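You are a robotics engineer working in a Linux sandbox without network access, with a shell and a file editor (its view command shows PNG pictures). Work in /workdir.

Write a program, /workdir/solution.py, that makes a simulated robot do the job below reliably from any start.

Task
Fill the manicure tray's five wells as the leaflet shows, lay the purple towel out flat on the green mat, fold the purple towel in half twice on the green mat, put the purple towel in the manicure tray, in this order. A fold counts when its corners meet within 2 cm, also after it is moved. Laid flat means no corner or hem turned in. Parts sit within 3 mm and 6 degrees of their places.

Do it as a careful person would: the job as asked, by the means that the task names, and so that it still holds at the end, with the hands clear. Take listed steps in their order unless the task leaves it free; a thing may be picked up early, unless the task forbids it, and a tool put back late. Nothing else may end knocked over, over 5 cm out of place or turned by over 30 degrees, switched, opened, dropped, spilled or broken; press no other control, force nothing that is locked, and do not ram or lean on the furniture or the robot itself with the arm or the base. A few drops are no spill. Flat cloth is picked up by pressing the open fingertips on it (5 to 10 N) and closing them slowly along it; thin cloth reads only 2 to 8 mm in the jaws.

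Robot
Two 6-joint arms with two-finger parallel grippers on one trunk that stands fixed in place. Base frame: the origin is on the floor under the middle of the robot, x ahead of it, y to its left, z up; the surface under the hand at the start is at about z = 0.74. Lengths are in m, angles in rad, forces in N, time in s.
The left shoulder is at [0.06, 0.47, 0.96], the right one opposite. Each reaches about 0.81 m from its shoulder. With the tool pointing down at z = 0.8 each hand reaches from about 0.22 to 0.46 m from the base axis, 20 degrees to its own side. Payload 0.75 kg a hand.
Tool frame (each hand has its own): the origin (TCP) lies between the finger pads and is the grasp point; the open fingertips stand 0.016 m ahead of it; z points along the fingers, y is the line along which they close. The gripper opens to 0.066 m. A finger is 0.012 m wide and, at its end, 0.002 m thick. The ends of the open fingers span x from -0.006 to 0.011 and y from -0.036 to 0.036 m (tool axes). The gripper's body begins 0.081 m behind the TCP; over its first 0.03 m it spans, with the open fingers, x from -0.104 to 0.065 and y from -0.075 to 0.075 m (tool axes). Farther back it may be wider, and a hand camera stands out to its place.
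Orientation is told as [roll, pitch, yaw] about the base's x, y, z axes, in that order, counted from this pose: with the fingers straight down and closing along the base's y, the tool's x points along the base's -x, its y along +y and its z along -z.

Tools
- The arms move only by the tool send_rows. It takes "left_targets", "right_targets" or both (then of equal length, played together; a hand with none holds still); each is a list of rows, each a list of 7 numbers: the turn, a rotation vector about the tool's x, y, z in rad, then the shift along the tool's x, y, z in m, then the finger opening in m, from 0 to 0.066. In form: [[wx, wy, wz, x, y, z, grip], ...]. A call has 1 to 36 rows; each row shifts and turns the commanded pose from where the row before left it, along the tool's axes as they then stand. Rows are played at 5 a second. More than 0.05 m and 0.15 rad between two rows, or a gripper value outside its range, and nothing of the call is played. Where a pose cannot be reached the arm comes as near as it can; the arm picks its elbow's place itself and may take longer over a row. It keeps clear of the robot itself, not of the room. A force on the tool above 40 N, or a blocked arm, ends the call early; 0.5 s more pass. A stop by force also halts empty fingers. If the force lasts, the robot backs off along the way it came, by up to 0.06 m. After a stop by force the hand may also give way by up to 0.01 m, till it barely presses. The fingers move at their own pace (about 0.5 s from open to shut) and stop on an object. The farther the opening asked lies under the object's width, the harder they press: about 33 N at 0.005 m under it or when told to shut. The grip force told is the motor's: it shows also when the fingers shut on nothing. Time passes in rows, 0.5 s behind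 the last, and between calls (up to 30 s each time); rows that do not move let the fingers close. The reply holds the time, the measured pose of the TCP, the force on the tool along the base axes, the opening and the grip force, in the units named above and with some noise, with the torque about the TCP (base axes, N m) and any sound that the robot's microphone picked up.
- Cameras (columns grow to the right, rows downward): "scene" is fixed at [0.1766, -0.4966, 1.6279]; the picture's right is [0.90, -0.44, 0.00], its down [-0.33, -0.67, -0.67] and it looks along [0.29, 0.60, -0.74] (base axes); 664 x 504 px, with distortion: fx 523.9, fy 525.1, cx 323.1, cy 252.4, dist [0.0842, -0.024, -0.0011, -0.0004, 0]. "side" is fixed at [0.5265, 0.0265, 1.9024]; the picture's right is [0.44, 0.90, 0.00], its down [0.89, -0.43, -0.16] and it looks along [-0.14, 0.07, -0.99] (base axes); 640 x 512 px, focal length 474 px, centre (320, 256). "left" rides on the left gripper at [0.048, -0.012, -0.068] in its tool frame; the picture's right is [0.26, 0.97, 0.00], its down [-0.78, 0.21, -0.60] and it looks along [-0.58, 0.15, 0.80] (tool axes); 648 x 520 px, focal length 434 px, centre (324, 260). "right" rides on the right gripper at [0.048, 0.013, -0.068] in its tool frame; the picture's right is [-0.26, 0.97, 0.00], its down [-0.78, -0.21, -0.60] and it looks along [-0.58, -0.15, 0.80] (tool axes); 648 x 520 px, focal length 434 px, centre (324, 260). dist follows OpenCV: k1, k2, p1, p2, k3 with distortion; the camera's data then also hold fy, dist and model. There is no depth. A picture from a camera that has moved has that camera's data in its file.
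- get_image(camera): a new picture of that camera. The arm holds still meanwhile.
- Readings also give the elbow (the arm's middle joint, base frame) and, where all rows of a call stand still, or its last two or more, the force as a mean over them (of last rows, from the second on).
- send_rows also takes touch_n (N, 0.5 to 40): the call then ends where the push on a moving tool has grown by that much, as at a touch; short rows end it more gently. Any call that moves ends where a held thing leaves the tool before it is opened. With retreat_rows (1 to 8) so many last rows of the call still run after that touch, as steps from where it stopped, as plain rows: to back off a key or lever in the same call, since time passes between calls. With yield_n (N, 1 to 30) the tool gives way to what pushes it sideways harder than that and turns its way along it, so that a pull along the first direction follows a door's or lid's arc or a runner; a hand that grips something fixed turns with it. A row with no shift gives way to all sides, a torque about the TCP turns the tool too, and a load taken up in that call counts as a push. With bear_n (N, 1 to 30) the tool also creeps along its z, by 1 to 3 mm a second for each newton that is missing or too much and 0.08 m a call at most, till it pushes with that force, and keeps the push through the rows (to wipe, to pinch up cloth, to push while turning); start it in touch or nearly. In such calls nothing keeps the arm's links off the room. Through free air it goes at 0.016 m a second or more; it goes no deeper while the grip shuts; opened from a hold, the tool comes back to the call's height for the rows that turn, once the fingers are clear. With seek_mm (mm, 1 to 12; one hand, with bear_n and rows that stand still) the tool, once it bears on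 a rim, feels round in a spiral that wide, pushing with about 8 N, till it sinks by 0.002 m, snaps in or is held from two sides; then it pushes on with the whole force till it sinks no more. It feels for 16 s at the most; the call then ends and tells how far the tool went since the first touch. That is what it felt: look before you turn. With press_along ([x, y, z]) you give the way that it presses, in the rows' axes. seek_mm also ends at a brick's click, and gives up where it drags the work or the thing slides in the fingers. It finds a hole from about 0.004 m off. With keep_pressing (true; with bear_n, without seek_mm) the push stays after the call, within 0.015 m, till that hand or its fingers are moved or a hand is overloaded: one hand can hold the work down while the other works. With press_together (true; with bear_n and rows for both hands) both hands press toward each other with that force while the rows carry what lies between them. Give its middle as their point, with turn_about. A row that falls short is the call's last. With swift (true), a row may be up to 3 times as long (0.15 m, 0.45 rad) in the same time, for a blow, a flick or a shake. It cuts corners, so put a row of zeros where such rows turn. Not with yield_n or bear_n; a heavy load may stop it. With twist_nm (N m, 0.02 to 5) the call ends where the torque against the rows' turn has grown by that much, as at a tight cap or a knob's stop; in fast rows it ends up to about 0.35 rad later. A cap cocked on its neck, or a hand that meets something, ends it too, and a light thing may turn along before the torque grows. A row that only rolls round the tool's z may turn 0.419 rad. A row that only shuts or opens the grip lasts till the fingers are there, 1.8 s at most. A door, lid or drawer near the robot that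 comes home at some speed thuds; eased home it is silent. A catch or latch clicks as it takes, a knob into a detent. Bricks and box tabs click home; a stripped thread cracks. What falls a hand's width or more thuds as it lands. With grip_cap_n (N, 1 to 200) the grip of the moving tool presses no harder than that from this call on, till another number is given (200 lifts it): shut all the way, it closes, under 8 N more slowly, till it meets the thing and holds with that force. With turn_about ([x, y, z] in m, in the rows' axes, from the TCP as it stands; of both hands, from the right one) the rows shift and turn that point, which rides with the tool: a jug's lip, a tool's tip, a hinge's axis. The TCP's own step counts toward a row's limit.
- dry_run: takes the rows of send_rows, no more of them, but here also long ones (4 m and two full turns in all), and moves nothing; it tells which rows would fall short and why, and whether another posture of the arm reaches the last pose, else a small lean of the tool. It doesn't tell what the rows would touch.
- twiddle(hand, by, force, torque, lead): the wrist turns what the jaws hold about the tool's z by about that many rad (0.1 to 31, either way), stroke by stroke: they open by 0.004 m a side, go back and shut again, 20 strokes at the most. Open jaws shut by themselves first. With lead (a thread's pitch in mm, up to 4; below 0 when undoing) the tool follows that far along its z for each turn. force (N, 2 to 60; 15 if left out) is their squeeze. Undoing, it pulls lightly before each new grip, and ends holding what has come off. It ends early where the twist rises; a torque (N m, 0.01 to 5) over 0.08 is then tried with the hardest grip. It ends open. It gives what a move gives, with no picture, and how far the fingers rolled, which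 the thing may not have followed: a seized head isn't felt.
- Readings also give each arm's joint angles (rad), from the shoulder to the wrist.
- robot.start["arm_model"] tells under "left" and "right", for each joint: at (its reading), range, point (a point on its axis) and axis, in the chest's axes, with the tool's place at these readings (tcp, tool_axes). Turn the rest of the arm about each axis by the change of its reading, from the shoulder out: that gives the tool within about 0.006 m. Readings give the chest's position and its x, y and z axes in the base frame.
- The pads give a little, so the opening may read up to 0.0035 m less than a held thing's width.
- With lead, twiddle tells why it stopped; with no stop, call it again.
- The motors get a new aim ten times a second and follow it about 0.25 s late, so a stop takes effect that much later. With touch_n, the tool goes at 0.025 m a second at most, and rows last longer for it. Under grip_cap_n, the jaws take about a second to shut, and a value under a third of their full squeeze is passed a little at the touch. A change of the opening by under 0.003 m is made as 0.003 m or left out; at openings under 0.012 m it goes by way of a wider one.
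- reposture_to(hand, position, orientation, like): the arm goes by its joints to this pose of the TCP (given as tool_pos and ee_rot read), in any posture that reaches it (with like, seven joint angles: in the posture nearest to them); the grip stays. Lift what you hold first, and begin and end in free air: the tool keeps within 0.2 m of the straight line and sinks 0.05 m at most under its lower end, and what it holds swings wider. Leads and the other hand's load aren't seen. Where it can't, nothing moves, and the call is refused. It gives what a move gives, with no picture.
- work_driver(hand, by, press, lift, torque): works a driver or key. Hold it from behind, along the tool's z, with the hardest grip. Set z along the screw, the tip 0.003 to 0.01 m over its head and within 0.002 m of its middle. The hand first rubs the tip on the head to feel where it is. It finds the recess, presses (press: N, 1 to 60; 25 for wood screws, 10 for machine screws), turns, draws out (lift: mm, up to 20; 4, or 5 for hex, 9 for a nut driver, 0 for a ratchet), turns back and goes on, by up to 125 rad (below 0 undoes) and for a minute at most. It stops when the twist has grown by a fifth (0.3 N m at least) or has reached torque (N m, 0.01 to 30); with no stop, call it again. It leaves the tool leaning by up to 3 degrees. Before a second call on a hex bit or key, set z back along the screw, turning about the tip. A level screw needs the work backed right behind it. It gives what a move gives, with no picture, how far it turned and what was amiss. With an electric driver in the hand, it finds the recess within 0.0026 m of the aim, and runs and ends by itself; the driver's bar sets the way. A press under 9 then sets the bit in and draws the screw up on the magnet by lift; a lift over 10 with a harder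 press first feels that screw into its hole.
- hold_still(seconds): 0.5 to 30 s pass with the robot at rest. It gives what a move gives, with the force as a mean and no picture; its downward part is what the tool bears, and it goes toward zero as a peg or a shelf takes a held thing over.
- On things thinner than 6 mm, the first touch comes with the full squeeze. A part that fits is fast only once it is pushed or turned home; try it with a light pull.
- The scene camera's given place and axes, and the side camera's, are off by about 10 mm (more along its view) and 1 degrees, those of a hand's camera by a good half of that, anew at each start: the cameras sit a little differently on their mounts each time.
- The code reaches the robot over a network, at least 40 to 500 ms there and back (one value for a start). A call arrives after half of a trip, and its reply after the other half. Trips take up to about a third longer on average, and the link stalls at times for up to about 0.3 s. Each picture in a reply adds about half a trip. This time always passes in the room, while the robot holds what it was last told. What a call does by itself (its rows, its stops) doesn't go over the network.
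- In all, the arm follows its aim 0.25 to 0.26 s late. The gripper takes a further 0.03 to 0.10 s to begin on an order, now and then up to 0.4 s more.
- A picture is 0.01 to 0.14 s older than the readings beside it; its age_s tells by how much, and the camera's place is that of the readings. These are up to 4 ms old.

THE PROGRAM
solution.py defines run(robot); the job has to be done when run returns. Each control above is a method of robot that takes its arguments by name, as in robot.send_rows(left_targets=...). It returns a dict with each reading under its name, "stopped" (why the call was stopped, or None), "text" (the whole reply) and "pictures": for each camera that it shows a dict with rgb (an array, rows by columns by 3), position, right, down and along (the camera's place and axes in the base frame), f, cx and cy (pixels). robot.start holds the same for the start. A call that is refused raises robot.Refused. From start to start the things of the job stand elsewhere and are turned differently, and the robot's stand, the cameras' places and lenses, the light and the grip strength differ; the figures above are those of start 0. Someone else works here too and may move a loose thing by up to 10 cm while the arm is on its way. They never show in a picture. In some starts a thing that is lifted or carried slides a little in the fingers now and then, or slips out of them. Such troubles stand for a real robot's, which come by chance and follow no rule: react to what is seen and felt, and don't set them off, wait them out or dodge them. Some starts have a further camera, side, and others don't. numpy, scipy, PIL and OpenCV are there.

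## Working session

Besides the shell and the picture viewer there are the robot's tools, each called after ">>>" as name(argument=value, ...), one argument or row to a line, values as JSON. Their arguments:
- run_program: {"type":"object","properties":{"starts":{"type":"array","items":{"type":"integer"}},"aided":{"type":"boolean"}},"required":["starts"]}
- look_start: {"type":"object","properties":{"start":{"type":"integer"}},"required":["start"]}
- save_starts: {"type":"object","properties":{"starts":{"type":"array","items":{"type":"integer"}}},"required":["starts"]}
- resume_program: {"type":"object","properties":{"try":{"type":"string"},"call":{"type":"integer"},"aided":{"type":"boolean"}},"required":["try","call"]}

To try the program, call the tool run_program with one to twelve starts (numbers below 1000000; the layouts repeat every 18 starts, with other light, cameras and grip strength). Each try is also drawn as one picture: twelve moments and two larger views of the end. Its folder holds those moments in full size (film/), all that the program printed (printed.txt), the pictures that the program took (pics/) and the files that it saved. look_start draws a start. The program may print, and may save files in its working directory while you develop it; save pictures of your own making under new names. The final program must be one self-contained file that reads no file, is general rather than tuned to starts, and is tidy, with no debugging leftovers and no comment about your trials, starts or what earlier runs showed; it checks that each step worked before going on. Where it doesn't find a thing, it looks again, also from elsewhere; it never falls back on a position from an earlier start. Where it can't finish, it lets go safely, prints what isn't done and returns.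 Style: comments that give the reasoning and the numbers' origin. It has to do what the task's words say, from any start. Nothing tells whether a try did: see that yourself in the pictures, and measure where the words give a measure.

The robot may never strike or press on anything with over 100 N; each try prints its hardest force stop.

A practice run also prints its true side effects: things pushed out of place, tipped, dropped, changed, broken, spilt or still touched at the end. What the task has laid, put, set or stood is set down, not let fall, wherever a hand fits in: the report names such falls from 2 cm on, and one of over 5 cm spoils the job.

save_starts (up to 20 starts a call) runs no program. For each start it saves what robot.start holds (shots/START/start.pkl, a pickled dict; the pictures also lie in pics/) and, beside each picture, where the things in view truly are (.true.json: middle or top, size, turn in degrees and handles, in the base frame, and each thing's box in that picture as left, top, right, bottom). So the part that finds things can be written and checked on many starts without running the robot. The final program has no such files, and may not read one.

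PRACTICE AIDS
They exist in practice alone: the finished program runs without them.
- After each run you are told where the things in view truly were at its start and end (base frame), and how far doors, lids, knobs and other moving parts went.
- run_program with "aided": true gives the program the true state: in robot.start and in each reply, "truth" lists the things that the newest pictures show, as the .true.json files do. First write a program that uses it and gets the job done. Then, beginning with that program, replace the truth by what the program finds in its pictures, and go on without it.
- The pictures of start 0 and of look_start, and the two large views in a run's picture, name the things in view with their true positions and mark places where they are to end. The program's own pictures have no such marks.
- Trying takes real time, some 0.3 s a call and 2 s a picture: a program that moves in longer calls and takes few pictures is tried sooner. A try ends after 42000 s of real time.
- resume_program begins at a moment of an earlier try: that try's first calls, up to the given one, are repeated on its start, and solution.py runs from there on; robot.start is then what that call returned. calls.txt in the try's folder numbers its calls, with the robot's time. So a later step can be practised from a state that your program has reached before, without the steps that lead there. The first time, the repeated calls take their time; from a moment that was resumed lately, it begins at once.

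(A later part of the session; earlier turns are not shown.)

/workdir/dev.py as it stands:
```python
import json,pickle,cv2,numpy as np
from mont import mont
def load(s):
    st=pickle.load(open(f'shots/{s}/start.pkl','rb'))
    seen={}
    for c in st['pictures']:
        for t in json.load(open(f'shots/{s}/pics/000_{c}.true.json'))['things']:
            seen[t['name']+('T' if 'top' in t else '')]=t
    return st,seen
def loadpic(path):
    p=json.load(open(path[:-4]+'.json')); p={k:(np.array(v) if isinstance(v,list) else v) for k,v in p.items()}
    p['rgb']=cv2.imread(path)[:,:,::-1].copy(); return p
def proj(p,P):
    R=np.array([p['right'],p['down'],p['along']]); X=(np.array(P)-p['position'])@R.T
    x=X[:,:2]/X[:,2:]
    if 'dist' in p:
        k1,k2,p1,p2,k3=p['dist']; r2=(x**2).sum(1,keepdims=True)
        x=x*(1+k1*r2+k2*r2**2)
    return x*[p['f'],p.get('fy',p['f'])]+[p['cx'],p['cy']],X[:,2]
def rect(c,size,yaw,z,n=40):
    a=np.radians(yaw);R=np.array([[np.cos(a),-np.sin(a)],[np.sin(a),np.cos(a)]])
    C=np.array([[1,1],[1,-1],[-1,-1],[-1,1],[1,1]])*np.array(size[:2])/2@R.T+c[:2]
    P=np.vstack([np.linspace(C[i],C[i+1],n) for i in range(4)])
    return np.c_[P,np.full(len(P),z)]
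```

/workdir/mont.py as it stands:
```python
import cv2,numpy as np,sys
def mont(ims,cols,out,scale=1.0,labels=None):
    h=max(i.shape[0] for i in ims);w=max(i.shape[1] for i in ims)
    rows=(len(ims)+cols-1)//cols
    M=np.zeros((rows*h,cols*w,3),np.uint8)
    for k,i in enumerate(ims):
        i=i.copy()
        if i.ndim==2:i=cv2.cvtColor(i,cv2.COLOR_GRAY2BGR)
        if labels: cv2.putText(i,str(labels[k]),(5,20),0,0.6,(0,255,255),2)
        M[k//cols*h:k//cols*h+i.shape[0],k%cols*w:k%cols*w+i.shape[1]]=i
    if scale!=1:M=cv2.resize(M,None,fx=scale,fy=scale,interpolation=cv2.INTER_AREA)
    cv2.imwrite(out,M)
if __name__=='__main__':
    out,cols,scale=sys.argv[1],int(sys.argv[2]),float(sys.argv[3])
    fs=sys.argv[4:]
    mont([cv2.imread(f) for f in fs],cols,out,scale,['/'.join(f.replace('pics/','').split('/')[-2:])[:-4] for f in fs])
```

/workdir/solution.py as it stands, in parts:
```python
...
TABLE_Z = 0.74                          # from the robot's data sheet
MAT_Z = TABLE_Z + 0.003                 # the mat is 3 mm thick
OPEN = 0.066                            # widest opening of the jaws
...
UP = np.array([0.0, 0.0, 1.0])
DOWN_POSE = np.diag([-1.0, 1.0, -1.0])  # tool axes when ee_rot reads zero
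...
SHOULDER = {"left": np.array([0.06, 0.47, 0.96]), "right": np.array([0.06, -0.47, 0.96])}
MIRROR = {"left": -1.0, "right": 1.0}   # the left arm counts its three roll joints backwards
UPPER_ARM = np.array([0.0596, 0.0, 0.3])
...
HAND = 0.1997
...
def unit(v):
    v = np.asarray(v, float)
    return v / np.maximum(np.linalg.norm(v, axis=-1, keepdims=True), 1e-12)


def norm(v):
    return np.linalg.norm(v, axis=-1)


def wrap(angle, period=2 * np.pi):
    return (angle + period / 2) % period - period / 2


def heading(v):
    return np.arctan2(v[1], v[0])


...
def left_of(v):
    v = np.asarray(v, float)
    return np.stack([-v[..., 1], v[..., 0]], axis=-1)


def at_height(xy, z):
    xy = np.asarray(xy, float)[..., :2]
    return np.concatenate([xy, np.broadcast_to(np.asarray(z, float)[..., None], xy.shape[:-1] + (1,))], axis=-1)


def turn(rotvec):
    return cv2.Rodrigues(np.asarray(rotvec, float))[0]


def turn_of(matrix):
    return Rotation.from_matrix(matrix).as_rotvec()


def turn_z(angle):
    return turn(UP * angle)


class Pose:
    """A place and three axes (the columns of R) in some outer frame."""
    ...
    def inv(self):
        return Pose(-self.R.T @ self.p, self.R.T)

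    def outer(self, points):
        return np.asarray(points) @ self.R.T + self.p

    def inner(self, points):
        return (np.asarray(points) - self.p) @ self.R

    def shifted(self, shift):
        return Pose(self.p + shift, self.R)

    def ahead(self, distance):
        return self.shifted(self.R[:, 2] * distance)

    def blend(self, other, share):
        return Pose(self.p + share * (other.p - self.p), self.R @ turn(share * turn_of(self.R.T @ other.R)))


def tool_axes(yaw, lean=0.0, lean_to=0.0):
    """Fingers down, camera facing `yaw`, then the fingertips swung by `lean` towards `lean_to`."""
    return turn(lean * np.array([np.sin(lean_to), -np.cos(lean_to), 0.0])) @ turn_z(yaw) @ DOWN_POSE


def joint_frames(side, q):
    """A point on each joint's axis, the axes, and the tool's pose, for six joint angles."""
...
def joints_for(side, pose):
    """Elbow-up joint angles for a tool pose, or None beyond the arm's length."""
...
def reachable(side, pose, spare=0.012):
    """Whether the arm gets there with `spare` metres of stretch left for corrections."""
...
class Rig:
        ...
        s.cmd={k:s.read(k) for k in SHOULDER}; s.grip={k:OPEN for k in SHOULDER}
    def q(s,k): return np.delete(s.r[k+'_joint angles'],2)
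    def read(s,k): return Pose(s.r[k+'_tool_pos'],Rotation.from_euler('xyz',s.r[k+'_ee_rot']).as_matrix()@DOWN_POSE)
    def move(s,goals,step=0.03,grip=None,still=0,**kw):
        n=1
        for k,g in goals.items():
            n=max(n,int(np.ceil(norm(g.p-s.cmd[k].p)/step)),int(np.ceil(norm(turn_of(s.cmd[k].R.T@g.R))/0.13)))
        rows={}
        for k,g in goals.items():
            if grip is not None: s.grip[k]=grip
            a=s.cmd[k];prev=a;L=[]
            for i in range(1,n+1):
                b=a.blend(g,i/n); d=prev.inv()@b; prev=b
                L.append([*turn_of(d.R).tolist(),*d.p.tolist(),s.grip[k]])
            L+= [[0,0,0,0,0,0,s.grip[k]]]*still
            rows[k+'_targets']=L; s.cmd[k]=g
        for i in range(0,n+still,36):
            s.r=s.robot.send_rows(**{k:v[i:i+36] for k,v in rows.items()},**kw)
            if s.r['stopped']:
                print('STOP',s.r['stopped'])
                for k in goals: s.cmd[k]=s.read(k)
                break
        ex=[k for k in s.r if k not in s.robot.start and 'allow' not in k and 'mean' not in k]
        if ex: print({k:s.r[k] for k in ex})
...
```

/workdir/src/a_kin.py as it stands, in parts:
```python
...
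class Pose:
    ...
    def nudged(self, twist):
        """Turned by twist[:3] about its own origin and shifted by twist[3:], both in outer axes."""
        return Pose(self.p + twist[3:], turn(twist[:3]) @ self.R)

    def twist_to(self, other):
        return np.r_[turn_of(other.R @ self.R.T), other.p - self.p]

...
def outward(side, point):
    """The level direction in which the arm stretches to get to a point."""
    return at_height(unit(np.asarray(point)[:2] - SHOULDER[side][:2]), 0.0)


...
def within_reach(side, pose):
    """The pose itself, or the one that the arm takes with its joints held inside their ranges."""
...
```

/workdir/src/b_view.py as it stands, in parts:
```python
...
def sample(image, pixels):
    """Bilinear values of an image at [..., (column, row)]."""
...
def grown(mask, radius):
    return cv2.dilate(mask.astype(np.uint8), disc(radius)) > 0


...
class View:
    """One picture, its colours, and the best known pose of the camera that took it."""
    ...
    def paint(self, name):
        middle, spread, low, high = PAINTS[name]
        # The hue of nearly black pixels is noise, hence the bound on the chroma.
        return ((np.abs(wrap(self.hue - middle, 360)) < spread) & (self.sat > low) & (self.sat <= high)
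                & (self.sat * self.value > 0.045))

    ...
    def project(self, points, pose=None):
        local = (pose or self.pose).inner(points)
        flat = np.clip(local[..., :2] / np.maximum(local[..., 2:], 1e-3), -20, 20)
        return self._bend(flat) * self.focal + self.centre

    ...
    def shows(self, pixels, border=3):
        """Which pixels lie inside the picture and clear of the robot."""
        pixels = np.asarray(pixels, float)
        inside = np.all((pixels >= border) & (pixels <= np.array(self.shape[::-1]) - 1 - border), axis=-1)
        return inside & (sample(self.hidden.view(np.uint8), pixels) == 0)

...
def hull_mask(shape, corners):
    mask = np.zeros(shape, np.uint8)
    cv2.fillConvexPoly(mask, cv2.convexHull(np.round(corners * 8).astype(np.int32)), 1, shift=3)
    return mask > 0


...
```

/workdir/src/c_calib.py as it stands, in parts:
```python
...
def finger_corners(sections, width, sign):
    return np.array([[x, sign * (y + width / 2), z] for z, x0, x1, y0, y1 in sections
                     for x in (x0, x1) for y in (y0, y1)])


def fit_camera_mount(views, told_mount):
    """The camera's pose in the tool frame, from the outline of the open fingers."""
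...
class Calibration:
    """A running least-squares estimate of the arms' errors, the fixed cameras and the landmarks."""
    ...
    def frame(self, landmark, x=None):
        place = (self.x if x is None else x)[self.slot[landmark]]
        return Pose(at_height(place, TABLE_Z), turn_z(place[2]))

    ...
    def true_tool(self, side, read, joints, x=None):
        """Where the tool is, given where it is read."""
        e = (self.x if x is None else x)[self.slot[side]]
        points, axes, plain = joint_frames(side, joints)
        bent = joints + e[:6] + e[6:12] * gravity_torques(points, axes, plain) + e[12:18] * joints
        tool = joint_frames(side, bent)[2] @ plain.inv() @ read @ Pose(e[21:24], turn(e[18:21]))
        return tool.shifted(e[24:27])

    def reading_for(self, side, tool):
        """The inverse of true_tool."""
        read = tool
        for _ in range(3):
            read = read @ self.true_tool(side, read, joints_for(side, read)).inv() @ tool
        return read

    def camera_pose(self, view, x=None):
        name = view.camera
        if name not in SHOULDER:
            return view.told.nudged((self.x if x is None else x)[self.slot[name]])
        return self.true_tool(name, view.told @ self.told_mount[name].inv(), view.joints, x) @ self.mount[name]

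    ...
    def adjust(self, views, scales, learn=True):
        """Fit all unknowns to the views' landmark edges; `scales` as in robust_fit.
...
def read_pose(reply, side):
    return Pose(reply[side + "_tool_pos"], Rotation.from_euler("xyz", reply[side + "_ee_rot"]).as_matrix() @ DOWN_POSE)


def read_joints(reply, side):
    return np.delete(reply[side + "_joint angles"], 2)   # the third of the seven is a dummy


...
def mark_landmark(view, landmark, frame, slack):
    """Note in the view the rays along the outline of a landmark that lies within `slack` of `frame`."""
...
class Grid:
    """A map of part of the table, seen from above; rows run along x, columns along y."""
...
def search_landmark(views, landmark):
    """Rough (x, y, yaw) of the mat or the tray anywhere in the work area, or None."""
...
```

View /workdir/v/a.png

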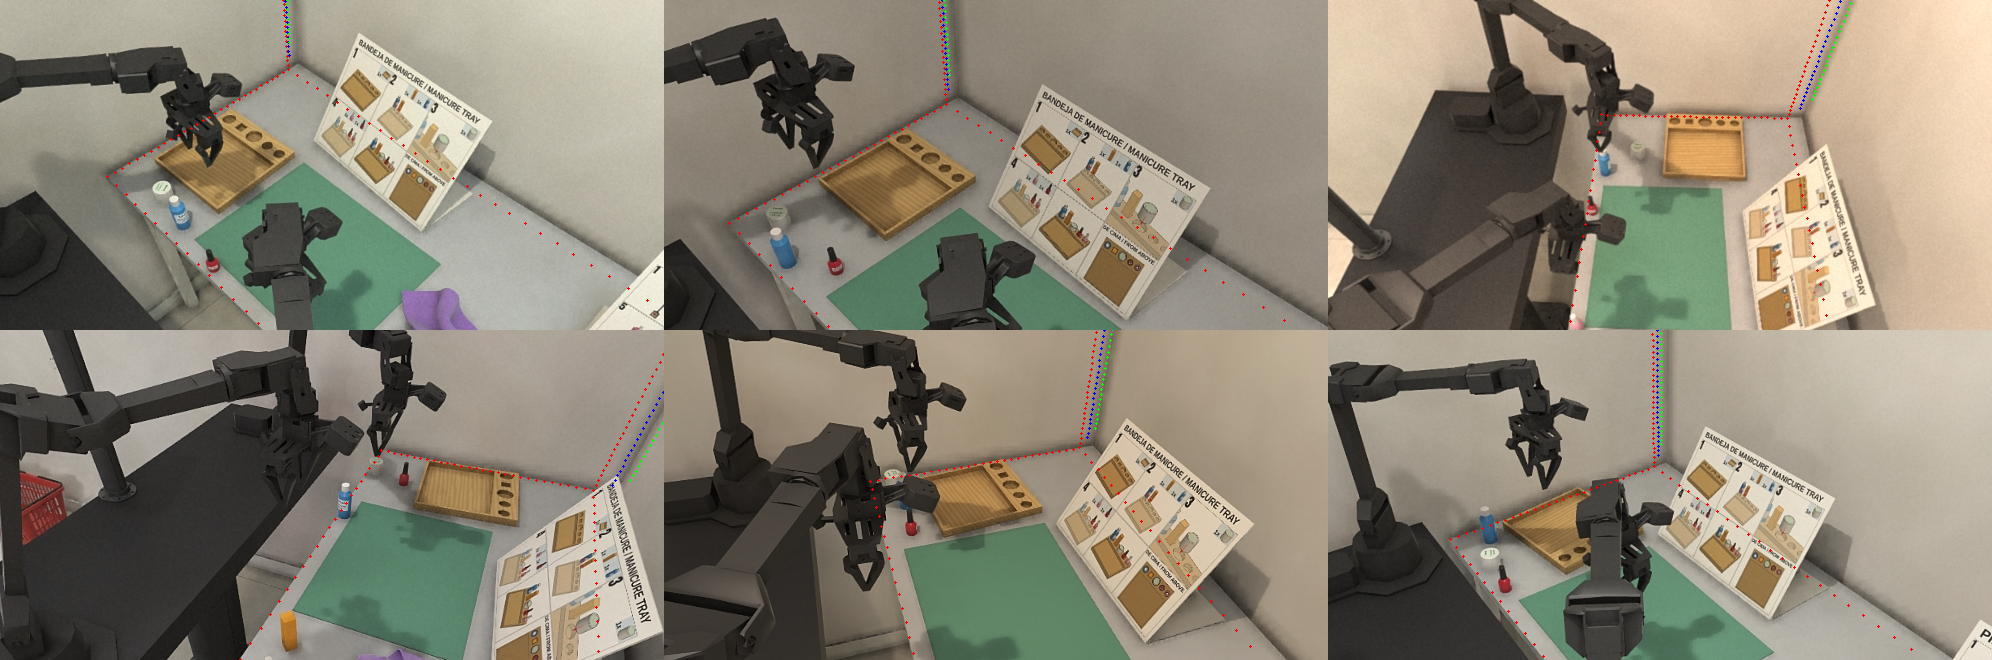

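```bash
cd /workdir; cat > src/d_rig.py <<'E'


# ======================================================================================
# Moving the arms
# ======================================================================================

OTHER = {"left": "right", "right": "left"}


class Setback(Exception):
    """A step went wrong in a way that a fresh look and a new attempt may mend."""


def box_points(low, high, spacing):
    """Points that cover the surface of a box."""
    axes = [np.linspace(a, b, max(2, int(round((b - a) / spacing)) + 1)) for a, b in zip(low, high)]
    points = np.stack(np.meshgrid(*axes), axis=-1).reshape(-1, 3)
    return points[np.any((points == low) | (points == high), axis=1)]


def finger_points():
    points = []
    for z in (0.016, 0.010, 0.003, -0.005, -0.014, -0.024, -0.034, -0.045, -0.057, -0.07):
        x0, x1, y0, y1 = (np.interp(-z, -FINGER[:, 0], FINGER[:, i]) for i in range(1, 5))
        points += [[x, y, z] for x in np.linspace(x0, x1, 2 + int((x1 - x0) / 0.011)) for y in (y0, y1)]
    return np.array(points)


# The rigid parts of a hand in its tool frame, measured in the other hand's pictures:
# rail, motor and wrist, the bracket on one side, the camera on the other.
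HAND_BOXES = (((-0.025, -0.075, -0.105), (0.025, 0.075, -0.081)), ((-0.035, -0.035, -0.235), (0.035, 0.035, -0.105)),
              ((-0.106, -0.028, -0.148), (-0.05, 0.028, -0.103)), ((0.04, -0.025, -0.092), (0.066, 0.025, -0.068)))
HAND_POINTS = np.vstack([box_points(low, high, 0.024) for low, high in HAND_BOXES])
FINGER_POINTS = finger_points()


def jaw_points(width):
    one = FINGER_POINTS + [0, width / 2, 0]
    return np.vstack([one, one * [1, -1, 1]])


def arm_points(side, tool):
    """Points on the hand, without its fingers, and on the forearm's underside and flanks."""
    q = joints_for(side, tool)
    elbow = SHOULDER[side] + turn_z(MIRROR[side] * q[0]) @ turn([0, q[1], 0]) @ UPPER_ARM
    spine = np.linspace(tool.outer([0, 0, -HAND]), elbow, 10)[:7]
    flank = 0.04 * at_height(left_of(outward(side, elbow)), 0.0)
    return np.vstack([tool.outer(HAND_POINTS), spine - 0.035 * UP, spine + flank, spine - flank])


def box_distance(points, low, high):
    beyond = np.maximum(np.asarray(low) - points, points - np.asarray(high))
    return norm(np.maximum(beyond, 0)) + np.minimum(beyond.max(axis=-1), 0)


class Rig:
    """The robot, driven by true tool poses in the table's frame."""

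    def __init__(self, robot):
        self.robot, self.reply = robot, robot.start
        self.cal = Calibration(robot.start)
        self.fixed_cameras = [name for name in robot.start["pictures"] if name not in SHOULDER]
        self.command = {side: read_pose(self.reply, side) for side in SHOULDER}   # rows count from this
        self.aim = dict(self.command)                          # where each tool is meant to be
        self.trim = {side: np.zeros(6) for side in SHOULDER}   # extra command that overcomes friction
        self.grip = {side: OPEN for side in SHOULDER}
        self.adrift = set()                                    # arms whose command is only guessed
        self.gains = {}

    # ---- sensing ----

    def tool(self, side):
        return self.cal.true_tool(side, read_pose(self.reply, side), read_joints(self.reply, side))

    def width(self, side):
        return self.reply[side + "_width"]

    def look(self, camera, picture=None):
        picture = picture or self.robot.get_image(camera=camera)["pictures"][camera]
        view = View(camera, picture, self.gains.get(camera))
        self.gains[camera] = view.gains
        if camera in SHOULDER:
            view.joints = read_joints(self.reply, camera)
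            self.hide_fingers(view, self.width(camera))
        view.pose = self.cal.camera_pose(view)
        for side in SHOULDER.keys() - {camera}:
            self._hide_arm(view, side)
        return view

    def hide_fingers(self, view, width):
        for sign in (-1, 1):
            for i in range(4):
                corners = view.project(finger_corners(FINGER[i:i + 2], width, sign), self.cal.mount[view.camera])
                view.hidden |= grown(hull_mask(view.shape, corners), 3 if i == 0 else 8)

    def _hide_arm(self, view, side):
        tool = self.tool(side)
        joints = joint_frames(side, read_joints(self.reply, side))[0]
        cube = box_points([-0.045] * 3, [0.045] * 3, 1)
        solids = [tool.outer(box_points(low, high, 1)) for low, high in HAND_BOXES]
        solids += [tool.outer(finger_corners(FINGER, self.width(side), sign)) for sign in (-1, 1)]
        solids += [np.vstack([cube + joints[i], cube + joints[i + 1]]) for i in (1, 2)]
        mask = np.zeros(view.shape, bool)
        for solid in solids:
            if view.pose.inner(solid)[:, 2].min() > 0.03:
                mask |= hull_mask(view.shape, view.project(solid))
        view.hidden |= grown(mask, 3)

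    # ---- moving ----

    def follow(self, paths, step=0.03, grips=None, rest=0, **options):
        """Take one or both tools through their lists of poses, in step with each other.

        `step` is the most metres per row, `grips` the openings to reach evenly on the way,
        and `rest` the number of still rows at the end.
        """
        lines = {side: [self.command[side]] + [
            within_reach(side, self.cal.reading_for(side, pose).nudged(self.trim[side])) for pose in path]
            for side, path in paths.items()}
        # Rows that each leg needs; a row may turn by 0.15 rad at the most.
        legs = np.max([[max(norm(b.p - a.p) / step, norm(a.twist_to(b)[:3]) / min(0.14, 8 * step), 1e-6)
                        for a, b in zip(line, line[1:])] for line in lines.values()], axis=0)
        stops = np.r_[0, np.cumsum(legs)]
        count = int(np.ceil(stops[-1]))
        progress = np.interp(np.linspace(0, stops[-1], count + 1), stops, np.arange(len(stops)))
        rows = {}
        for side, line in lines.items():
            poses = [line[int(s)].blend(line[min(int(s) + 1, len(line) - 1)], s % 1) for s in progress]
            openings = np.linspace(self.grip[side], (grips or {}).get(side, self.grip[side]), count + 1)[1:]
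            moves = [a.inv() @ b for a, b in zip(poses, poses[1:])]
            rows[side] = [[*turn_of(move.R), *move.p, opening] for move, opening in zip(moves, openings)]
            rows[side] += [[0.0] * 6 + [openings[-1]]] * rest
            self.command[side], self.aim[side] = line[-1], paths[side][-1]
        self._play(rows, options)

    def set_jaws(self, openings, **options):
        """Run each named hand's jaws through its list of openings; the arms hold still."""
        self._play({side: [[0.0] * 6 + [opening] for opening in series] for side, series in openings.items()}, options)

    def _play(self, rows, options):
        for first in range(0, len(next(iter(rows.values()))), 36):   # a call takes 36 rows at the most
            targets = {side + "_targets": np.array(part[first:first + 36], float).tolist() for side, part in rows.items()}
            self.reply = self.robot.send_rows(**targets, **options)
            self.grip.update({side: targets[side + "_targets"][-1][6] for side in rows})
            short = [key for key in self.reply if "out of reach" in key]
            if self.reply["stopped"] or short:
                for side in rows:
                    self.command[side], self.aim[side] = read_pose(self.reply, side), self.tool(side)
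                    self.trim[side][:] = 0
                    self.adrift.add(side)
                if self.reply["stopped"]:
                    raise Setback(f"the move was stopped: {self.reply['stopped']}")

    def move(self, side, pose, step=0.03, **options):
        self.follow({side: [pose]}, step, **options)

    def refresh_command(self, side):
        """After a stop, make the commanded pose known again by naming it outright."""
        if side in self.adrift:
            self.adrift.discard(side)
            pose = self.command[side]
            try:
                self.reply = self.robot.reposture_to(
                    hand=side, position=pose.p.tolist(), like=list(self.reply[side + "_joint angles"]),
                    orientation=Rotation.from_matrix(pose.R @ DOWN_POSE).as_euler("xyz").tolist())
            except self.robot.Refused:
                pass   # the guess is good to a centimetre, which the trim makes up for

    def miss(self, side):
        """The twist from where the tool is to where it is meant to be."""
        return self.tool(side).twist_to(self.aim[side])

    def retrim(self, side, gain=0.85, height=True):
        """Lean the command against the soft joints' lag, for the moves that follow."""
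        miss = self.miss(side) * [1, 1, 1, 1, 1, height]
        limit = np.r_[[0.06] * 3, [0.025] * 3]
        self.trim[side] = np.clip(self.trim[side] + gain * miss, -limit, limit)

    def creep(self, goals, shares, step=0.02):
        """Go straight to the goals in stages, and trim after each.

        Friction holds a joint back by the same amount as long as it keeps its direction,
        so what one stage measures is right for the next.
        """
        starts = dict(self.aim)
        for share in shares:
            self.follow({side: [starts[side].blend(goal, share)] for side, goal in goals.items()}, step)
            for side in goals:
                self.retrim(side)
E
cat > src/f_bench.py <<'E'


# ======================================================================================
# The workplace: what stands where, and how a hand gets about in it
# ======================================================================================

TRAVEL_Z = TABLE_Z + 0.22   # a carried bottle clears a standing one at this height of the TCP
TRAY_TOP = LANDMARKS["tray"][2]

# The bench's fixed surroundings in the mat's frame, measured in the scene camera's pictures.
WALL_Y = 0.575              # the wall on the left
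TABLE_FRONT = -0.225        # the table's front edge
BOARDS = ((0.19, -0.26, 0.26), (0.135, -1.1, -0.48))   # leaflet stands: front foot x, y from, y to
BOARD_SLOPE, BOARD_HEIGHT = 0.6, 0.27                  # they lean back by 0.6 rad
OTHER_KIT = ((-0.15, -1.1, 0.0), (0.15, -0.565, 0.05))  # someone else's work, to the right
PLINTH = ((-0.3, -0.7, 0.0), (0.18, 0.7, 0.845))       # the robot's own, in the base frame


class Bench:
    """What is known of the things on the table, and the moves that keep clear of them."""

    def __init__(self, rig):
        self.rig, self.cal = rig, rig.cal
        self.places = {}     # part -> pose of its foot, for the parts that stand or lie about
        self.heap = None     # points on top of the towel, as long as it is only in the way

    @property
    def mat(self):
        return self.cal.frame("mat")

    @property
    def tray(self):
        return self.cal.frame("tray")

    # ---- clearance ----

    def gap(self, points, ignore=(), ground=True):
        """The least distance from these points to anything known."""
        local = self.mat.inner(points)
        gaps = [WALL_Y - local[:, 1], box_distance(local, *OTHER_KIT), box_distance(points, *PLINTH)]
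        for foot, y_from, y_to in BOARDS:
            front = (foot - local[:, 0]) * np.cos(BOARD_SLOPE) + local[:, 2] * np.sin(BOARD_SLOPE)
            gaps.append(np.max([front, y_from - local[:, 1], local[:, 1] - y_to, local[:, 2] - BOARD_HEIGHT], axis=0))
        if ground:
            gaps.append(points[:, 2] - MAT_Z)
        if "tray" not in ignore:
            size = LANDMARKS["tray"]
            gaps.append(box_distance(self.tray.inner(points), size * [-0.5, -0.5, 0], size * [0.5, 0.5, 1]))
        gaps += [part.distance(pose.inner(points)) for part, pose in self.places.items() if part not in ignore]
        return float(np.min(gaps))

    def room(self, side, tool, width=OPEN, ignore=(), touching=False):
        """The gap round the arm at a pose; with `touching`, the fingertips may be on the ground."""
        return min(self.gap(arm_points(side, tool), ignore),
                   self.gap(tool.outer(jaw_points(width)), ignore, ground=not touching))

    def allows(self, side, tool, spare=0.012):
        return reachable(side, tool, -0.015) and reachable(side, self.cal.reading_for(side, tool), spare)

    # ---- travel ----

    def hub(self, side, yaw=None):
        """A pose in free air in front of the shoulder, where the hand can turn any way."""
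        place = SHOULDER[side] + [0.27, MIRROR[side] * 0.10, 0.05]
        return Pose(place, tool_axes(heading(outward(side, place)) if yaw is None else yaw))

    def _swing(self, side, start, end):
        """Poses from start to end with the joints moving evenly, so that none runs into its stop."""
        first, last = joints_for(side, start), joints_for(side, end)
        path = []
        for share in np.linspace(0, 1, 3 + int(np.abs(last - first).max() / 0.2))[1:-1]:
            pose = joint_frames(side, first + share * (last - first))[2]
            path.append(pose.shifted(UP * max(0.0, min(start.p[2], end.p[2]) - pose.p[2])))
        return path + [end]

    def route(self, side, goal, height=TRAVEL_Z):
        """Up to the travel height, across, and down; by way of the hub where that gives more room."""
        start = self.rig.aim[side]
        up, over = (pose.shifted(UP * max(0.0, height - pose.p[2])) for pose in (start, goal))
        best = None
        for pull in (0.0, 0.3, 0.6, 1.0):
            stops = [up]
            for end in (up, over) if pull else ():
                q, home = joints_for(side, end), joints_for(side, self.hub(side))
                stops.append(joint_frames(side, q + pull * (home - q) * [1, 1, 1, 1, 1, 0])[2])
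            path = [pose for a, b in zip(stops, stops[1:] + [over]) for pose in self._swing(side, a, b)]
            room = min(self.room(side, pose) for pose in path[:-1])
            if best is None or room > best[0] + 0.003:
                best = (room, path)
            if room > min(0.03, self.room(side, up), self.room(side, over)) - 0.002:
                break
        return [up] + best[1] + [goal]

    def travel(self, goals, height=TRAVEL_Z, step=0.035, **options):
        routes = {}
        for side, goal in goals.items():
            if side in self.rig.adrift:
                self.rig.move(side, self.route(side, goal, height)[0])
                self.rig.refresh_command(side)
            self.rig.trim[side][:] = 0
            routes[side] = self.route(side, goal, height)
        count = max(len(route) for route in routes.values())
        self.rig.follow({side: route + route[-1:] * (count - len(route)) for side, route in routes.items()},
                        step, **options)

    # ---- looking ----

    def viewpoint(self, side, target, yaw, distance, lean=0.0):
        """A tool pose that has the target in the gap between the open fingers, or None.

        The hand leans outward by as much more than `lean` as it takes to get there.
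        """
        target = at_height(target, TABLE_Z)
        window = unit([-0.4, -0.1 * MIRROR[side], 0.9])
        bearing = heading(outward(side, target))
        for extra in np.arange(0, 1.0, 0.07):
            for twist in (0.0, 0.3, -0.3):
                R = tool_axes(yaw + twist, lean + extra, bearing)
                tool = Pose(target - R @ (window * distance + self.cal.told_mount[side].p), R)
                if tool.p[0] > 0.2 and self.allows(side, tool) and self.room(side, tool) > 0.035:
                    return tool
        return None

    def fixed_views(self):
        """Pictures of the fixed cameras, leaving out one that is dazzled."""
        views = [self.rig.look(camera) for camera in self.rig.fixed_cameras]
        return [view for view in views if np.median(view.value) < 0.93 and view.paint("green").any()]

    def mark(self, view, slack=0.02, landmarks=tuple(LANDMARKS)):
        for landmark in landmarks:
            mark_landmark(view, landmark, self.cal.frame(landmark), slack)

    def find_landmarks_roughly(self):
        views = [self.rig.look(name, picture) for name, picture in self.rig.robot.start["pictures"].items()]
        for yaw in (0.0, 0.8, -0.8, None):
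            found = {landmark: search_landmark(views, landmark) for landmark in LANDMARKS}
            if all(place is not None for place in found.values()):
                for landmark, place in found.items():
                    self.cal.put(landmark, place)
                return
            if yaw is not None:
                self.rig.follow({side: [self.hub(side, yaw * MIRROR[side])] for side in SHOULDER}, rest=1)
                views += [self.rig.look(side) for side in SHOULDER] + self.fixed_views()
        raise Setback("the mat or the tray is nowhere to be seen")

    def survey(self):
        """Calibrate by showing both hand cameras the landmarks from many sides. Returns the views."""
        self.find_landmarks_roughly()
        half = LANDMARKS["mat"] / 2
        middle, tray = self.mat.p, self.tray.p
        near_left, far_left, near_right, far_right = (self.mat.outer(half * [x, y, 0]) for y in (1, -1) for x in (-1, 1))
        # (target, yaw, distance, lean): the yaws and leans vary so that each wrist joint's error shows.
        tour = {"left": [(tray, 1.1, 0.36, 0), (tray, 0.1, 0.40, 0), (tray, 0.0, 0.36, 0.5), (far_left, -0.6, 0.36, 0.3),
                         (middle, -1.2, 0.50, 0.2), (tray, -1.3, 0.34, 0.2), (near_left, -2.3, 0.32, 0),
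                         (near_left, -0.6, 0.33, 0), (near_left, 1.2, 0.36, 0)],
                "right": [(middle, 1.2, 0.48, 0.2), (far_right, 0.6, 0.36, 0.3), (near_right, 2.3, 0.30, 0),
                          (far_right, 2.0, 0.36, 0.3), (near_right, 0.9, 0.42, 0.4), (near_right, 0.3, 0.32, 0),
                          (far_right, -0.7, 0.36, 0.3), (near_right, -1.0, 0.34, 0), (near_right, 1.5, 0.38, 0)]}
        views = []
        for stop in range(len(tour["left"])):
            goals = {side: self.viewpoint(side, *tour[side][stop]) or self.hub(side) for side in SHOULDER}
            self.travel(goals, rest=1)
            views += [self.rig.look(side) for side in SHOULDER]
            if stop in (2, 5):
                views += self.fixed_views()
        for side in SHOULDER:
            own = [view for view in views if view.camera == side]
            self.cal.mount[side] = fit_camera_mount(own, self.cal.told_mount[side])
            for view in own:
                view.hidden[:] = False
                self.rig.hide_fingers(view, OPEN)
        for view in views:
            self.mark(view, 0.08, ["mat"])
        self.cal.adjust(views, [80, 60, 40, 25, 15, 8, 5, 3], learn=False)
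        self.find_tray(views)
        for view in views:
            self.mark(view, 0.05)
        self.cal.adjust(views, [80, 60, 40, 25, 15, 8, 5, 3, 2, 1.5, 1.5])
        return views

    def find_tray(self, views):
        place = search_landmark(views, "tray")
        if place is None:
            raise Setback("the tray is nowhere to be seen")
        self.cal.put("tray", turn_wells_forward(views, place))
E
cat > src/e_parts.py <<'E'


# ======================================================================================
# The five parts and their wells
# ======================================================================================

WELL_X = 0.103
WELLS = ((0.0995, .018), (0.049, .0125), (-0.0035, .0225), (-0.0565, .0145), (-0.1035, .0145))


def turn_wells_forward(views, place):
    """Of the four ways round that the nearly square tray may lie, the one whose wells show as dark spots."""
    angles = np.linspace(0, 2 * np.pi, 12, endpoint=False)
    ring = np.c_[np.cos(angles), np.sin(angles)]
    inside, outside = (np.vstack([[WELL_X, y] + ring * (radius + beyond) for y, radius in WELLS])
                       for beyond in (-0.003, 0.006))
    shifts = Grid((-0.02, -0.02), (0.021, 0.021), 0.003).xy.reshape(-1, 1, 2)
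    best = (-np.inf, None)
    for yaw in place[2] + np.arange(4) * np.pi / 2:
        score = 0
        for view in views:
            wood = np.where(view.paint("wood") & ~view.hidden, np.log(view.value + 0.02), np.nan)
            pixels = [view.project(at_height(spots @ turn_z(yaw)[:2, :2].T + place[:2] + shifts, TABLE_Z + TRAY_TOP))
                      for spots in (outside, inside)]
            step = np.nan_to_num(sample(wood, pixels[0]) - sample(wood, pixels[1])) * view.shows(pixels[0])
            score = score + np.clip(step, -0.3, 0.3).sum(axis=1)
        if score.max() > best[0]:
            best = (score.max(), np.r_[place[:2] + shifts[score.argmax(), 0], wrap(yaw)])
    return best[1]
E
cat > exp/dbg.py <<'E'

# ---- development only ----
import pickle, time, traceback
np.set_printoptions(precision=1, suppress=True, linewidth=200)
LOG=[]; TRUTH={}; T0=time.time()
def T_up(r):
    for t in r.get('truth') or []: TRUTH[t['name']+('T' if 'top' in t else '')]=t
class Spy:
    def __init__(s,robot): s._r=robot; s.start=robot.start; s.Refused=robot.Refused; s.n=0; s.t=0; T_up(robot.start)
    def __getattr__(s,name):
        def f(**kw):
            s.n+=1; r=getattr(s._r,name)(**kw); T_up(r); s.t=r.get('t',s.t)
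            if name=='get_image': s.pic=r['pictures'][kw['camera']]
            ex={k:r[k] for k in r if k not in s.start and 'allow' not in k and 'mean' not in k and k not in('taken','truth')}
            if ex or r['stopped']: note('!!',name,r['stopped'],ex)
            return r
        return f
SPY=None
def note(*a): print(f'[{SPY.n} {SPY.t:.0f}s v{len(LOG)}]',*a)
_look=Rig.look
def look(self,camera,picture=None):
    v=_look(self,camera,picture); p=dict(picture or SPY.pic)
    p['rgb']=cv2.imencode('.webp',p['rgb'],[cv2.IMWRITE_WEBP_QUALITY,101])[1]
    v.idx=len(LOG); e=dict(n=SPY.n,cam=camera,pic=p,truth=dict(TRUTH),x=self.cal.x.copy(),slot=self.cal.slot,tools={k:(self.tool(k).p,self.tool(k).R,self.width(k)) for k in SHOULDER})
    LOG.append(e); v.entry=e; LIVE.append(v)
    while len(LIVE)>40: freeze(LIVE.pop(0))
    return v
LIVE=[]
def freeze(v): v.entry.update(pose=(v.pose.p,v.pose.R),gains=v.gains,hidden=np.packbits(v.hidden),joints=v.joints)
Rig.look=look
def dump():
    for v in LIVE: freeze(v)
    pickle.dump(LOG,open('log.pkl','wb'))
def spied(f):
    def run(robot):
        global SPY
        SPY=Spy(robot)
        try: f(SPY)
        except Exception: traceback.print_exc()
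        dump(); note('end real',round(time.time()-T0))
    return run
E
cat >> dev.py <<'E'
import glob,os
def lib():
    return ''.join(open(f).read() for f in sorted(glob.glob('/workdir/src/*.py')))
def views_of(run,G):
    L=pickle.load(open(f'/workdir/runs/{run}/log.pkl','rb'))
    class A:
        log=L
        def __len__(s):return len(L)
        def __getitem__(s,i):
            e=L[i];p=dict(e['pic']);p['rgb']=cv2.imdecode(p['rgb'],1)
            v=G['View'](e['cam'],p,e['gains']);v.pose=G['Pose'](*e['pose']);v.hidden=np.unpackbits(e['hidden'])[:v.shape[0]*v.shape[1]].reshape(v.shape)>0
            v.joints=e['joints'];v.e=e;v.bgr=p['rgb'][:,:,::-1].copy();v.idx=i;return v
    return A()
def dots(im,P,c=(0,0,255),r=1):
    for q in np.reshape(P,(-1,2)): cv2.circle(im,tuple(np.clip(np.round(q),-1e4,1e4).astype(int).tolist()),r,c,-1)
    return im
E
cat > exp/e3.py <<'E'
@spied
def run(robot):
    rig=Rig(robot);b=Bench(rig);vs=b.survey();c=rig.cal
    tm=np.array(TRUTH['green matT']['top']);tt=TRUTH['manicure tray']
    W=b.mat@Pose(at_height(tm,.74),np.eye(3)).inv()
    note('mat',(c.x[c.slot['mat']]-np.r_[tm[:2],0])*1000,'tray',(W.inv()@b.tray).p[:2]*1000-np.array(tt['centre'][:2])*1000,np.degrees(heading((W.inv()@b.tray).R[:,0]))-tt['yaw'])
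    note('gaps',np.percentile(np.abs(np.concatenate([c.gaps(v,l) for v in vs for l in v.marks])),[50,90]))
    for n in ['remover bottle','cuticle cream jar','red polish bottle','pink polish bottle','nail buffer block']:
        p=W.outer(TRUTH[n]['centre']);k='left' if p[1]>.05 else 'right'; az=heading(outward(k,p))
        for yaw,lean,h in ((az,0,.07),(az-MIRROR[k]*.9,.5,.07)):
            P=Pose(at_height(p,TRUTH[n]['foot_top_z'][1]),tool_axes(yaw,lean,yaw)).ahead(-h)
            if b.allows(k,P) and b.room(k,P)>.02:
                b.travel({k:P},rest=1);rig.look(k).entry['part']=(n,p,heading(W.R[:,0]))
    # fine positioning test
    for xy,lean in (((.72,.4),.6),((.45,.3),0)):
        P=Pose(at_height(xy,.87),tool_axes(0,lean,0));b.travel({'left':P.shifted(UP*.06)})
        for h in (.04,.025,.015,.008,.004,0,0,0):
            m=rig.miss('left');rig.retrim('left');rig.move('left',P.shifted(UP*h));print(m*1000,end=' ')
        print()
        for i in range(5):
            rig.move('left',P.shifted([-.002,.002,0]));print(rig.miss('left')[3:]*1000,end=' ');rig.retrim('left')
        for i in range(5):
            rig.move('left',P);print(rig.miss('left')[3:]*1000,end=' ');rig.retrim('left')
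        print()
    rig.adrift.add('left');rig.refresh_command('left');note(rig.miss('left')*1000)
E
cat > mk.sh <<'E'
#!/bin/sh
cd /workdir; cat src/*.py exp/dbg.py exp/$1.py > solution.py; python3 -c "exec(open('solution.py').read())"; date
E
chmod +x mk.sh; ./mk.sh e3
```

```text
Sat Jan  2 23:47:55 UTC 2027
```

>>> run_program(
  starts=[9,15,3],
  aided=true,
)

```text
start 9: the program ran to its end; ended at 125 s after 90 calls; force stops 0; side effects: none; picture: runs/005_start9/film.png
truly, at the start (base frame, m): manicure tray middle [0.643, 0.477, 0.751], turned 88.0 degrees; red polish bottle middle [0.306, 0.2, 0.775], turned 3.0 degrees; remover bottle middle [0.329, 0.36, 0.789], turned 120.0 degrees; cuticle cream jar middle [0.427, 0.437, 0.76], turned -6.0 degrees; pink polish bottle middle [0.309, -0.164, 0.775], turned -20.0 degrees; nail buffer block middle [0.462, -0.227, 0.785], turned 54.0 degrees; purple towel middle [0.57, -0.345, 0.762], its own corners [[0.508, -0.251, 0.743], [0.527, -0.393, 0.743], [0.651, -0.448, 0.743], [0.59, -0.195, 0.743]], 29% lying open; green mat top [0.511, 0.07, 0.743], turned 90.0 degrees; manicure tray top [0.642, 0.446, 0.746], turned 178.0 degrees
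truly, at the end (base frame, m): manicure tray middle [0.643, 0.477, 0.751], turned 88.0 degrees; red polish bottle middle [0.306, 0.2, 0.775], turned 3.0 degrees; remover bottle middle [0.329, 0.36, 0.789], turned 120.0 degrees; cuticle cream jar middle [0.427, 0.437, 0.76], turned -6.0 degrees; pink polish bottle middle [0.309, -0.164, 0.775], turned -20.0 degrees; nail buffer block middle [0.462, -0.227, 0.785], turned 54.0 degrees; purple towel middle [0.57, -0.345, 0.762], its own corners [[0.508, -0.251, 0.743], [0.527, -0.393, 0.743], [0.651, -0.448, 0.743], [0.59, -0.195, 0.743]], 29% lying open; green mat top [0.511, 0.07, 0.743], turned 90.0 degrees; manicure tray top [0.642, 0.446, 0.746], turned 178.0 degrees; white round bead middle [0.506, -0.54, 0.753], turned -90.0 degrees; purple round bead middle [0.456, -0.59, 0.753], turned -90.0 degrees; black round bead middle [0.506, -0.59, 0.753], turned -90.0 degrees
[31 42s v26] mat [-0.9  1.1  6. ] tray [0.7 0.8] 0.3687672212916482
[31 42s v26] gaps [0.1 0.5]
[ 9.7  0.3 -1.9 -0.6  0.6 -2.5] [ 7.7  0.6  2.1  0.4  0.6 -1.3] [-4.4  0.7 -1.1  0.5  1.1 -0.2] [-0.8 -1.3 -2.2 -0.4  1.3  0.8] [-1.4 -0.8  6.7 -0.9  1.7  0.4] [ 0.5 -3.9  0.5  1.1 -0.6  3.4] [ 2.1 -6.  -0.4  1.5 -0.6  0.8] [-2.7 -2.9  0.1  0.  -0.9  0.9] 
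[-1.7  1.   2.1] [ 1.2 -0.5 10.7] [ 2.  -0.5 10.3] [ 0.5 -0.3  2.7] [ 0.2 -0.3  0.4] [-0.5 -1.9 -4.1] [-0.8 -0.3 -7.3] [-1.   1.  -7.5] [-0.5  2.6 -4.8] [ 0.4  0.9 -2.4] 
[ 4.4 -6.8 -5.2 -0.1 -1.5  1.6] [ 8.7  9.6  0.5 -1.3  1.4 -4.8] [-2.1 -1.   5.5 -0.1  0.9 -2.1] [-1.9  1.2  1.1  0.   0.7 -0.8] [-2.4  1.4  0.1  1.   0.4  0.2] [ 1.5  3.6 -0.3 -0.4  0.5  0.4] [ 1.3  3.7 -0.8 -0.7  0.1 -0.2] [-2.7 -7.3 -0.7  1.2 -0.4  2.3] 
[-0.2  1.2  3. ] [ 0.6 -1.1  5.2] [ 0.2 -0.8  2.6] [-0.2 -0.7  1. ] [ 0.1 -0.8  1. ] [2.8 0.1 0.1] [ 0.3  0.8 -3.5] [-0.2 -0.1 -3.4] [-1.7  0.6 -3.6] [-1.3  1.3 -0.9] 
[90 125s v36] [-3.9 -3.3 -3.   0.1 -0.8  3.7]
[90 125s v36] end real 96

start 15: the program ran to its end; ended at 171 s after 105 calls; force stops 0; side effects: none; picture: runs/005_start15/film.png
truly, at the start (base frame, m): manicure tray middle [0.522, 0.473, 0.751], turned 172.0 degrees; red polish bottle middle [0.322, 0.372, 0.775], turned -60.0 degrees; remover bottle middle [0.292, 0.452, 0.789], turned -9.0 degrees; cuticle cream jar middle [0.322, 0.545, 0.76], turned -109.0 degrees; pink polish bottle middle [0.326, -0.284, 0.775], turned 171.0 degrees; nail buffer block middle [0.392, -0.31, 0.785], turned -172.0 degrees; purple towel middle [0.491, -0.273, 0.761], its own corners [[0.459, -0.168, 0.743], [0.411, -0.281, 0.743], [0.554, -0.377, 0.743], [0.524, -0.225, 0.775]], 28% lying open; green mat top [0.461, 0.07, 0.743], turned 90.0 degrees; manicure tray top [0.553, 0.469, 0.746], turned -98.0 degrees
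truly, at the end (base frame, m): manicure tray middle [0.522, 0.473, 0.751], turned 172.0 degrees; red polish bottle middle [0.322, 0.372, 0.775], turned -60.0 degrees; remover bottle middle [0.292, 0.452, 0.789], turned -9.0 degrees; cuticle cream jar middle [0.322, 0.545, 0.76], turned -109.0 degrees; pink polish bottle middle [0.326, -0.284, 0.775], turned 171.0 degrees; nail buffer block middle [0.392, -0.31, 0.785], turned -172.0 degrees; purple towel middle [0.491, -0.273, 0.761], its own corners [[0.459, -0.168, 0.743], [0.411, -0.281, 0.743], [0.554, -0.377, 0.743], [0.524, -0.225, 0.775]], 28% lying open; green mat top [0.461, 0.07, 0.743], turned 90.0 degrees; manicure tray top [0.553, 0.469, 0.746], turned -98.0 degrees; white round bead middle [0.456, -0.54, 0.753], turned -90.0 degrees; gold flat bead middle [0.506, -0.54, 0.75], turned -90.0 degrees; purple round bead middle [0.406, -0.59, 0.753], turned -90.0 degrees; black round bead middle [0.456, -0.59, 0.753], turned -90.0 degrees; red round bead middle [0.506, -0.59, 0.753], turned -90.0 degrees; charm pin middle [0.476, -0.69, 0.813], turned -90.0 degrees; manicure tray leaflet middle [0.793, 0.028, 0.873], turned -93.0 degrees
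[46 71s v38] mat [6.1 4.2 4.1] tray [0.3 1. ] -0.33148081510239535
[46 71s v38] gaps [0.1 0.4]
[14.8 -1.6 -2.9 -0.6 -0.4 -2.5] [ 3.1  1.2  1.6 -0.6  0.3 -0.9] [ 0.3 -2.6  1.2 -0.7 -0.6 -0.2] [ 0.1 -2.7  0.4  0.1  0.3  0.4] [ 0.6  2.3 -0.   0.4  0.3 -0.5] [-4.6  0.5 -3.6  0.8 -0.6  0.3] [-4.3 -6.5 -2.1  0.9  0.1  2.9] [-1.5 -0.5  1.4 -0.   1.   2.1] 
[0.3 2.  6.5] [1.1 1.1 8. ] [ 0.3 -0.2  5.5] [ 0.6 -0.4  3.3] [ 1.1 -2.1  1.5] [-0.5 -1.  -7.1] [-1.6 -0.4 -8.1] [-0.7  1.5 -7.1] [-0.6  0.5 -2.5] [-1.  -0.7 -0.7] 
[ 3.6 -5.7 -1.5 -1.6 -0.4  1.5] [ 7.6  4.2 -1.8 -1.   0.1 -4.8] [ 2.4  7.4 -4.  -0.3  0.1 -1.8] [-1.3  1.6 -2.7 -0.3  0.2  0.3] [-1.6 -0.2  0.   0.   0.3 -0.5] [-1.7 -0.2 -0.2 -0.1  0.2 -0.1] [-2.  -0.1 -0.5 -0.   0.3  0.6] [-1.9 -0.1  2.5  0.   0.4  0.6] 
[1.2 0.7 3.7] [ 1.  -0.5  4.6] [ 1.4 -0.3  4.1] [ 2.  -1.1  1.2] [ 0.3 -0.7 -0.4] [-0.3 -0.9 -2.7] [-0.7  0.2 -4.4] [-0.8  0.5 -2.7] [-0.4  1.5 -2.5] [-2.1 -0.1 -1.2] 
[105 171s v48] [-11.2  -5.7   1.4  -0.1  -1.3   4.7]
[105 171s v48] end real 130

start 3: the program ran to its end; ended at 121 s after 88 calls; force stops 0; side effects: none; picture: runs/005_start3/film.png
truly, at the start (base frame, m): manicure tray middle [0.649, 0.455, 0.751], turned 0.0 degrees; red polish bottle middle [0.353, 0.238, 0.775], turned -115.0 degrees; remover bottle middle [0.446, 0.559, 0.789], turned 178.0 degrees; cuticle cream jar middle [0.423, 0.406, 0.76], turned 31.0 degrees; pink polish bottle middle [0.432, -0.351, 0.775], turned -171.0 degrees; nail buffer block middle [0.447, -0.217, 0.785], turned -25.0 degrees; purple towel middle [0.671, -0.329, 0.764], its own corners [[0.621, -0.237, 0.743], [0.641, -0.363, 0.742], [0.749, -0.442, 0.743], [0.705, -0.189, 0.743]], 26% lying open; green mat top [0.561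, 0.07, 0.743], turned 90.0 degrees; manicure tray top [0.617, 0.454, 0.746], turned 90.0 degrees
truly, at the end (base frame, m): manicure tray middle [0.649, 0.455, 0.751], turned 0.0 degrees; red polish bottle middle [0.353, 0.238, 0.775], turned -115.0 degrees; remover bottle middle [0.446, 0.559, 0.789], turned 178.0 degrees; cuticle cream jar middle [0.423, 0.406, 0.76], turned 31.0 degrees; pink polish bottle middle [0.432, -0.351, 0.775], turned -171.0 degrees; nail buffer block middle [0.447, -0.217, 0.785], turned -25.0 degrees; purple towel middle [0.671, -0.329, 0.764], its own corners [[0.621, -0.237, 0.743], [0.641, -0.363, 0.742], [0.749, -0.442, 0.743], [0.705, -0.189, 0.743]], 26% lying open; green mat top [0.561, 0.07, 0.743], turned 90.0 degrees; manicure tray top [0.617, 0.454, 0.746], turned 90.0 degrees; white round bead middle [0.556, -0.54, 0.753], turned -90.0 degrees; gold flat bead middle [0.606, -0.54, 0.75], turned -90.0 degrees; purple round bead middle [0.506, -0.59, 0.753], turned -90.0 degrees; black round bead middle [0.556, -0.59, 0.753], turned -90.0 degrees
[31 41s v26] mat [-1.5 -4.2 -6.5] tray [0.6 0.1] 0.1237683511204291
[31 41s v26] gaps [0.1 0.4]
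[14.8 -7.6 -6.6 -0.5 -0.  -0.9] [ 2.5  2.5  2.  -0.  -0.5 -1. ] [-0.2  2.7  1.8 -0.2  0.   0. ] [-0.4  1.7  0.9 -0.9  0.3  0.3] [-0.6  2.5 -2.1  0.8  0.6  0.7] [ 0.7 -2.4  0.9  0.7  1.2  1.8] [  1.3 -16.6   0.2   2.4   1.3   3.1] [-3.1  4.   2.7 -1.1  0.8  1.3] 
[0.2 0.6 7.1] [ 2.2  0.4 10.8] [ 1.9 -0.8  5.2] [-0.3 -0.5 -1. ] [-1.9 -0.1 -3.2] [ 1.2 -2.1 -2.4] [-1.3 -0.4 -7.4] [-1.9 -0.3 -8.9] [-0.5  0.3 -2.1] [-0.7  0.5 -2.4] 
[ 6.2 -0.3  2.  -2.2  0.3  1.9] [ 8.9  5.8  0.2 -0.1 -0.  -5.9] [-0.2  1.1 -1.8  1.1  1.2  0.9] [-0.5  1.2 -2.5 -0.5  1.8 -1.4] [-0.8  1.8  4.6 -0.4  0.2 -0.9] [-1.2  1.9  3.1 -0.1  0.2 -0.2] [ 0.6  2.   2.5 -0.1  0.1  0.5] [  0.  -12.3  -6.2   1.5  -0.8   2.8] 
[-0.4  0.4  3. ] [ 2.2 -0.7  5.3] [ 2.6 -1.   4.3] [ 1.1 -1.6  1.7] [-0.8  0.3 -0.4] [ 0.1 -0.9 -1.8] [-0.9 -0.1 -3.2] [-1.   1.  -4.7] [-2.5  1.1 -4.5] [-1.7  0.8 -1.8] 
[88 121s v35] [-6.9 -8.6  7.8  0.6 -0.4  4. ]
[88 121s v35] end real 96
```

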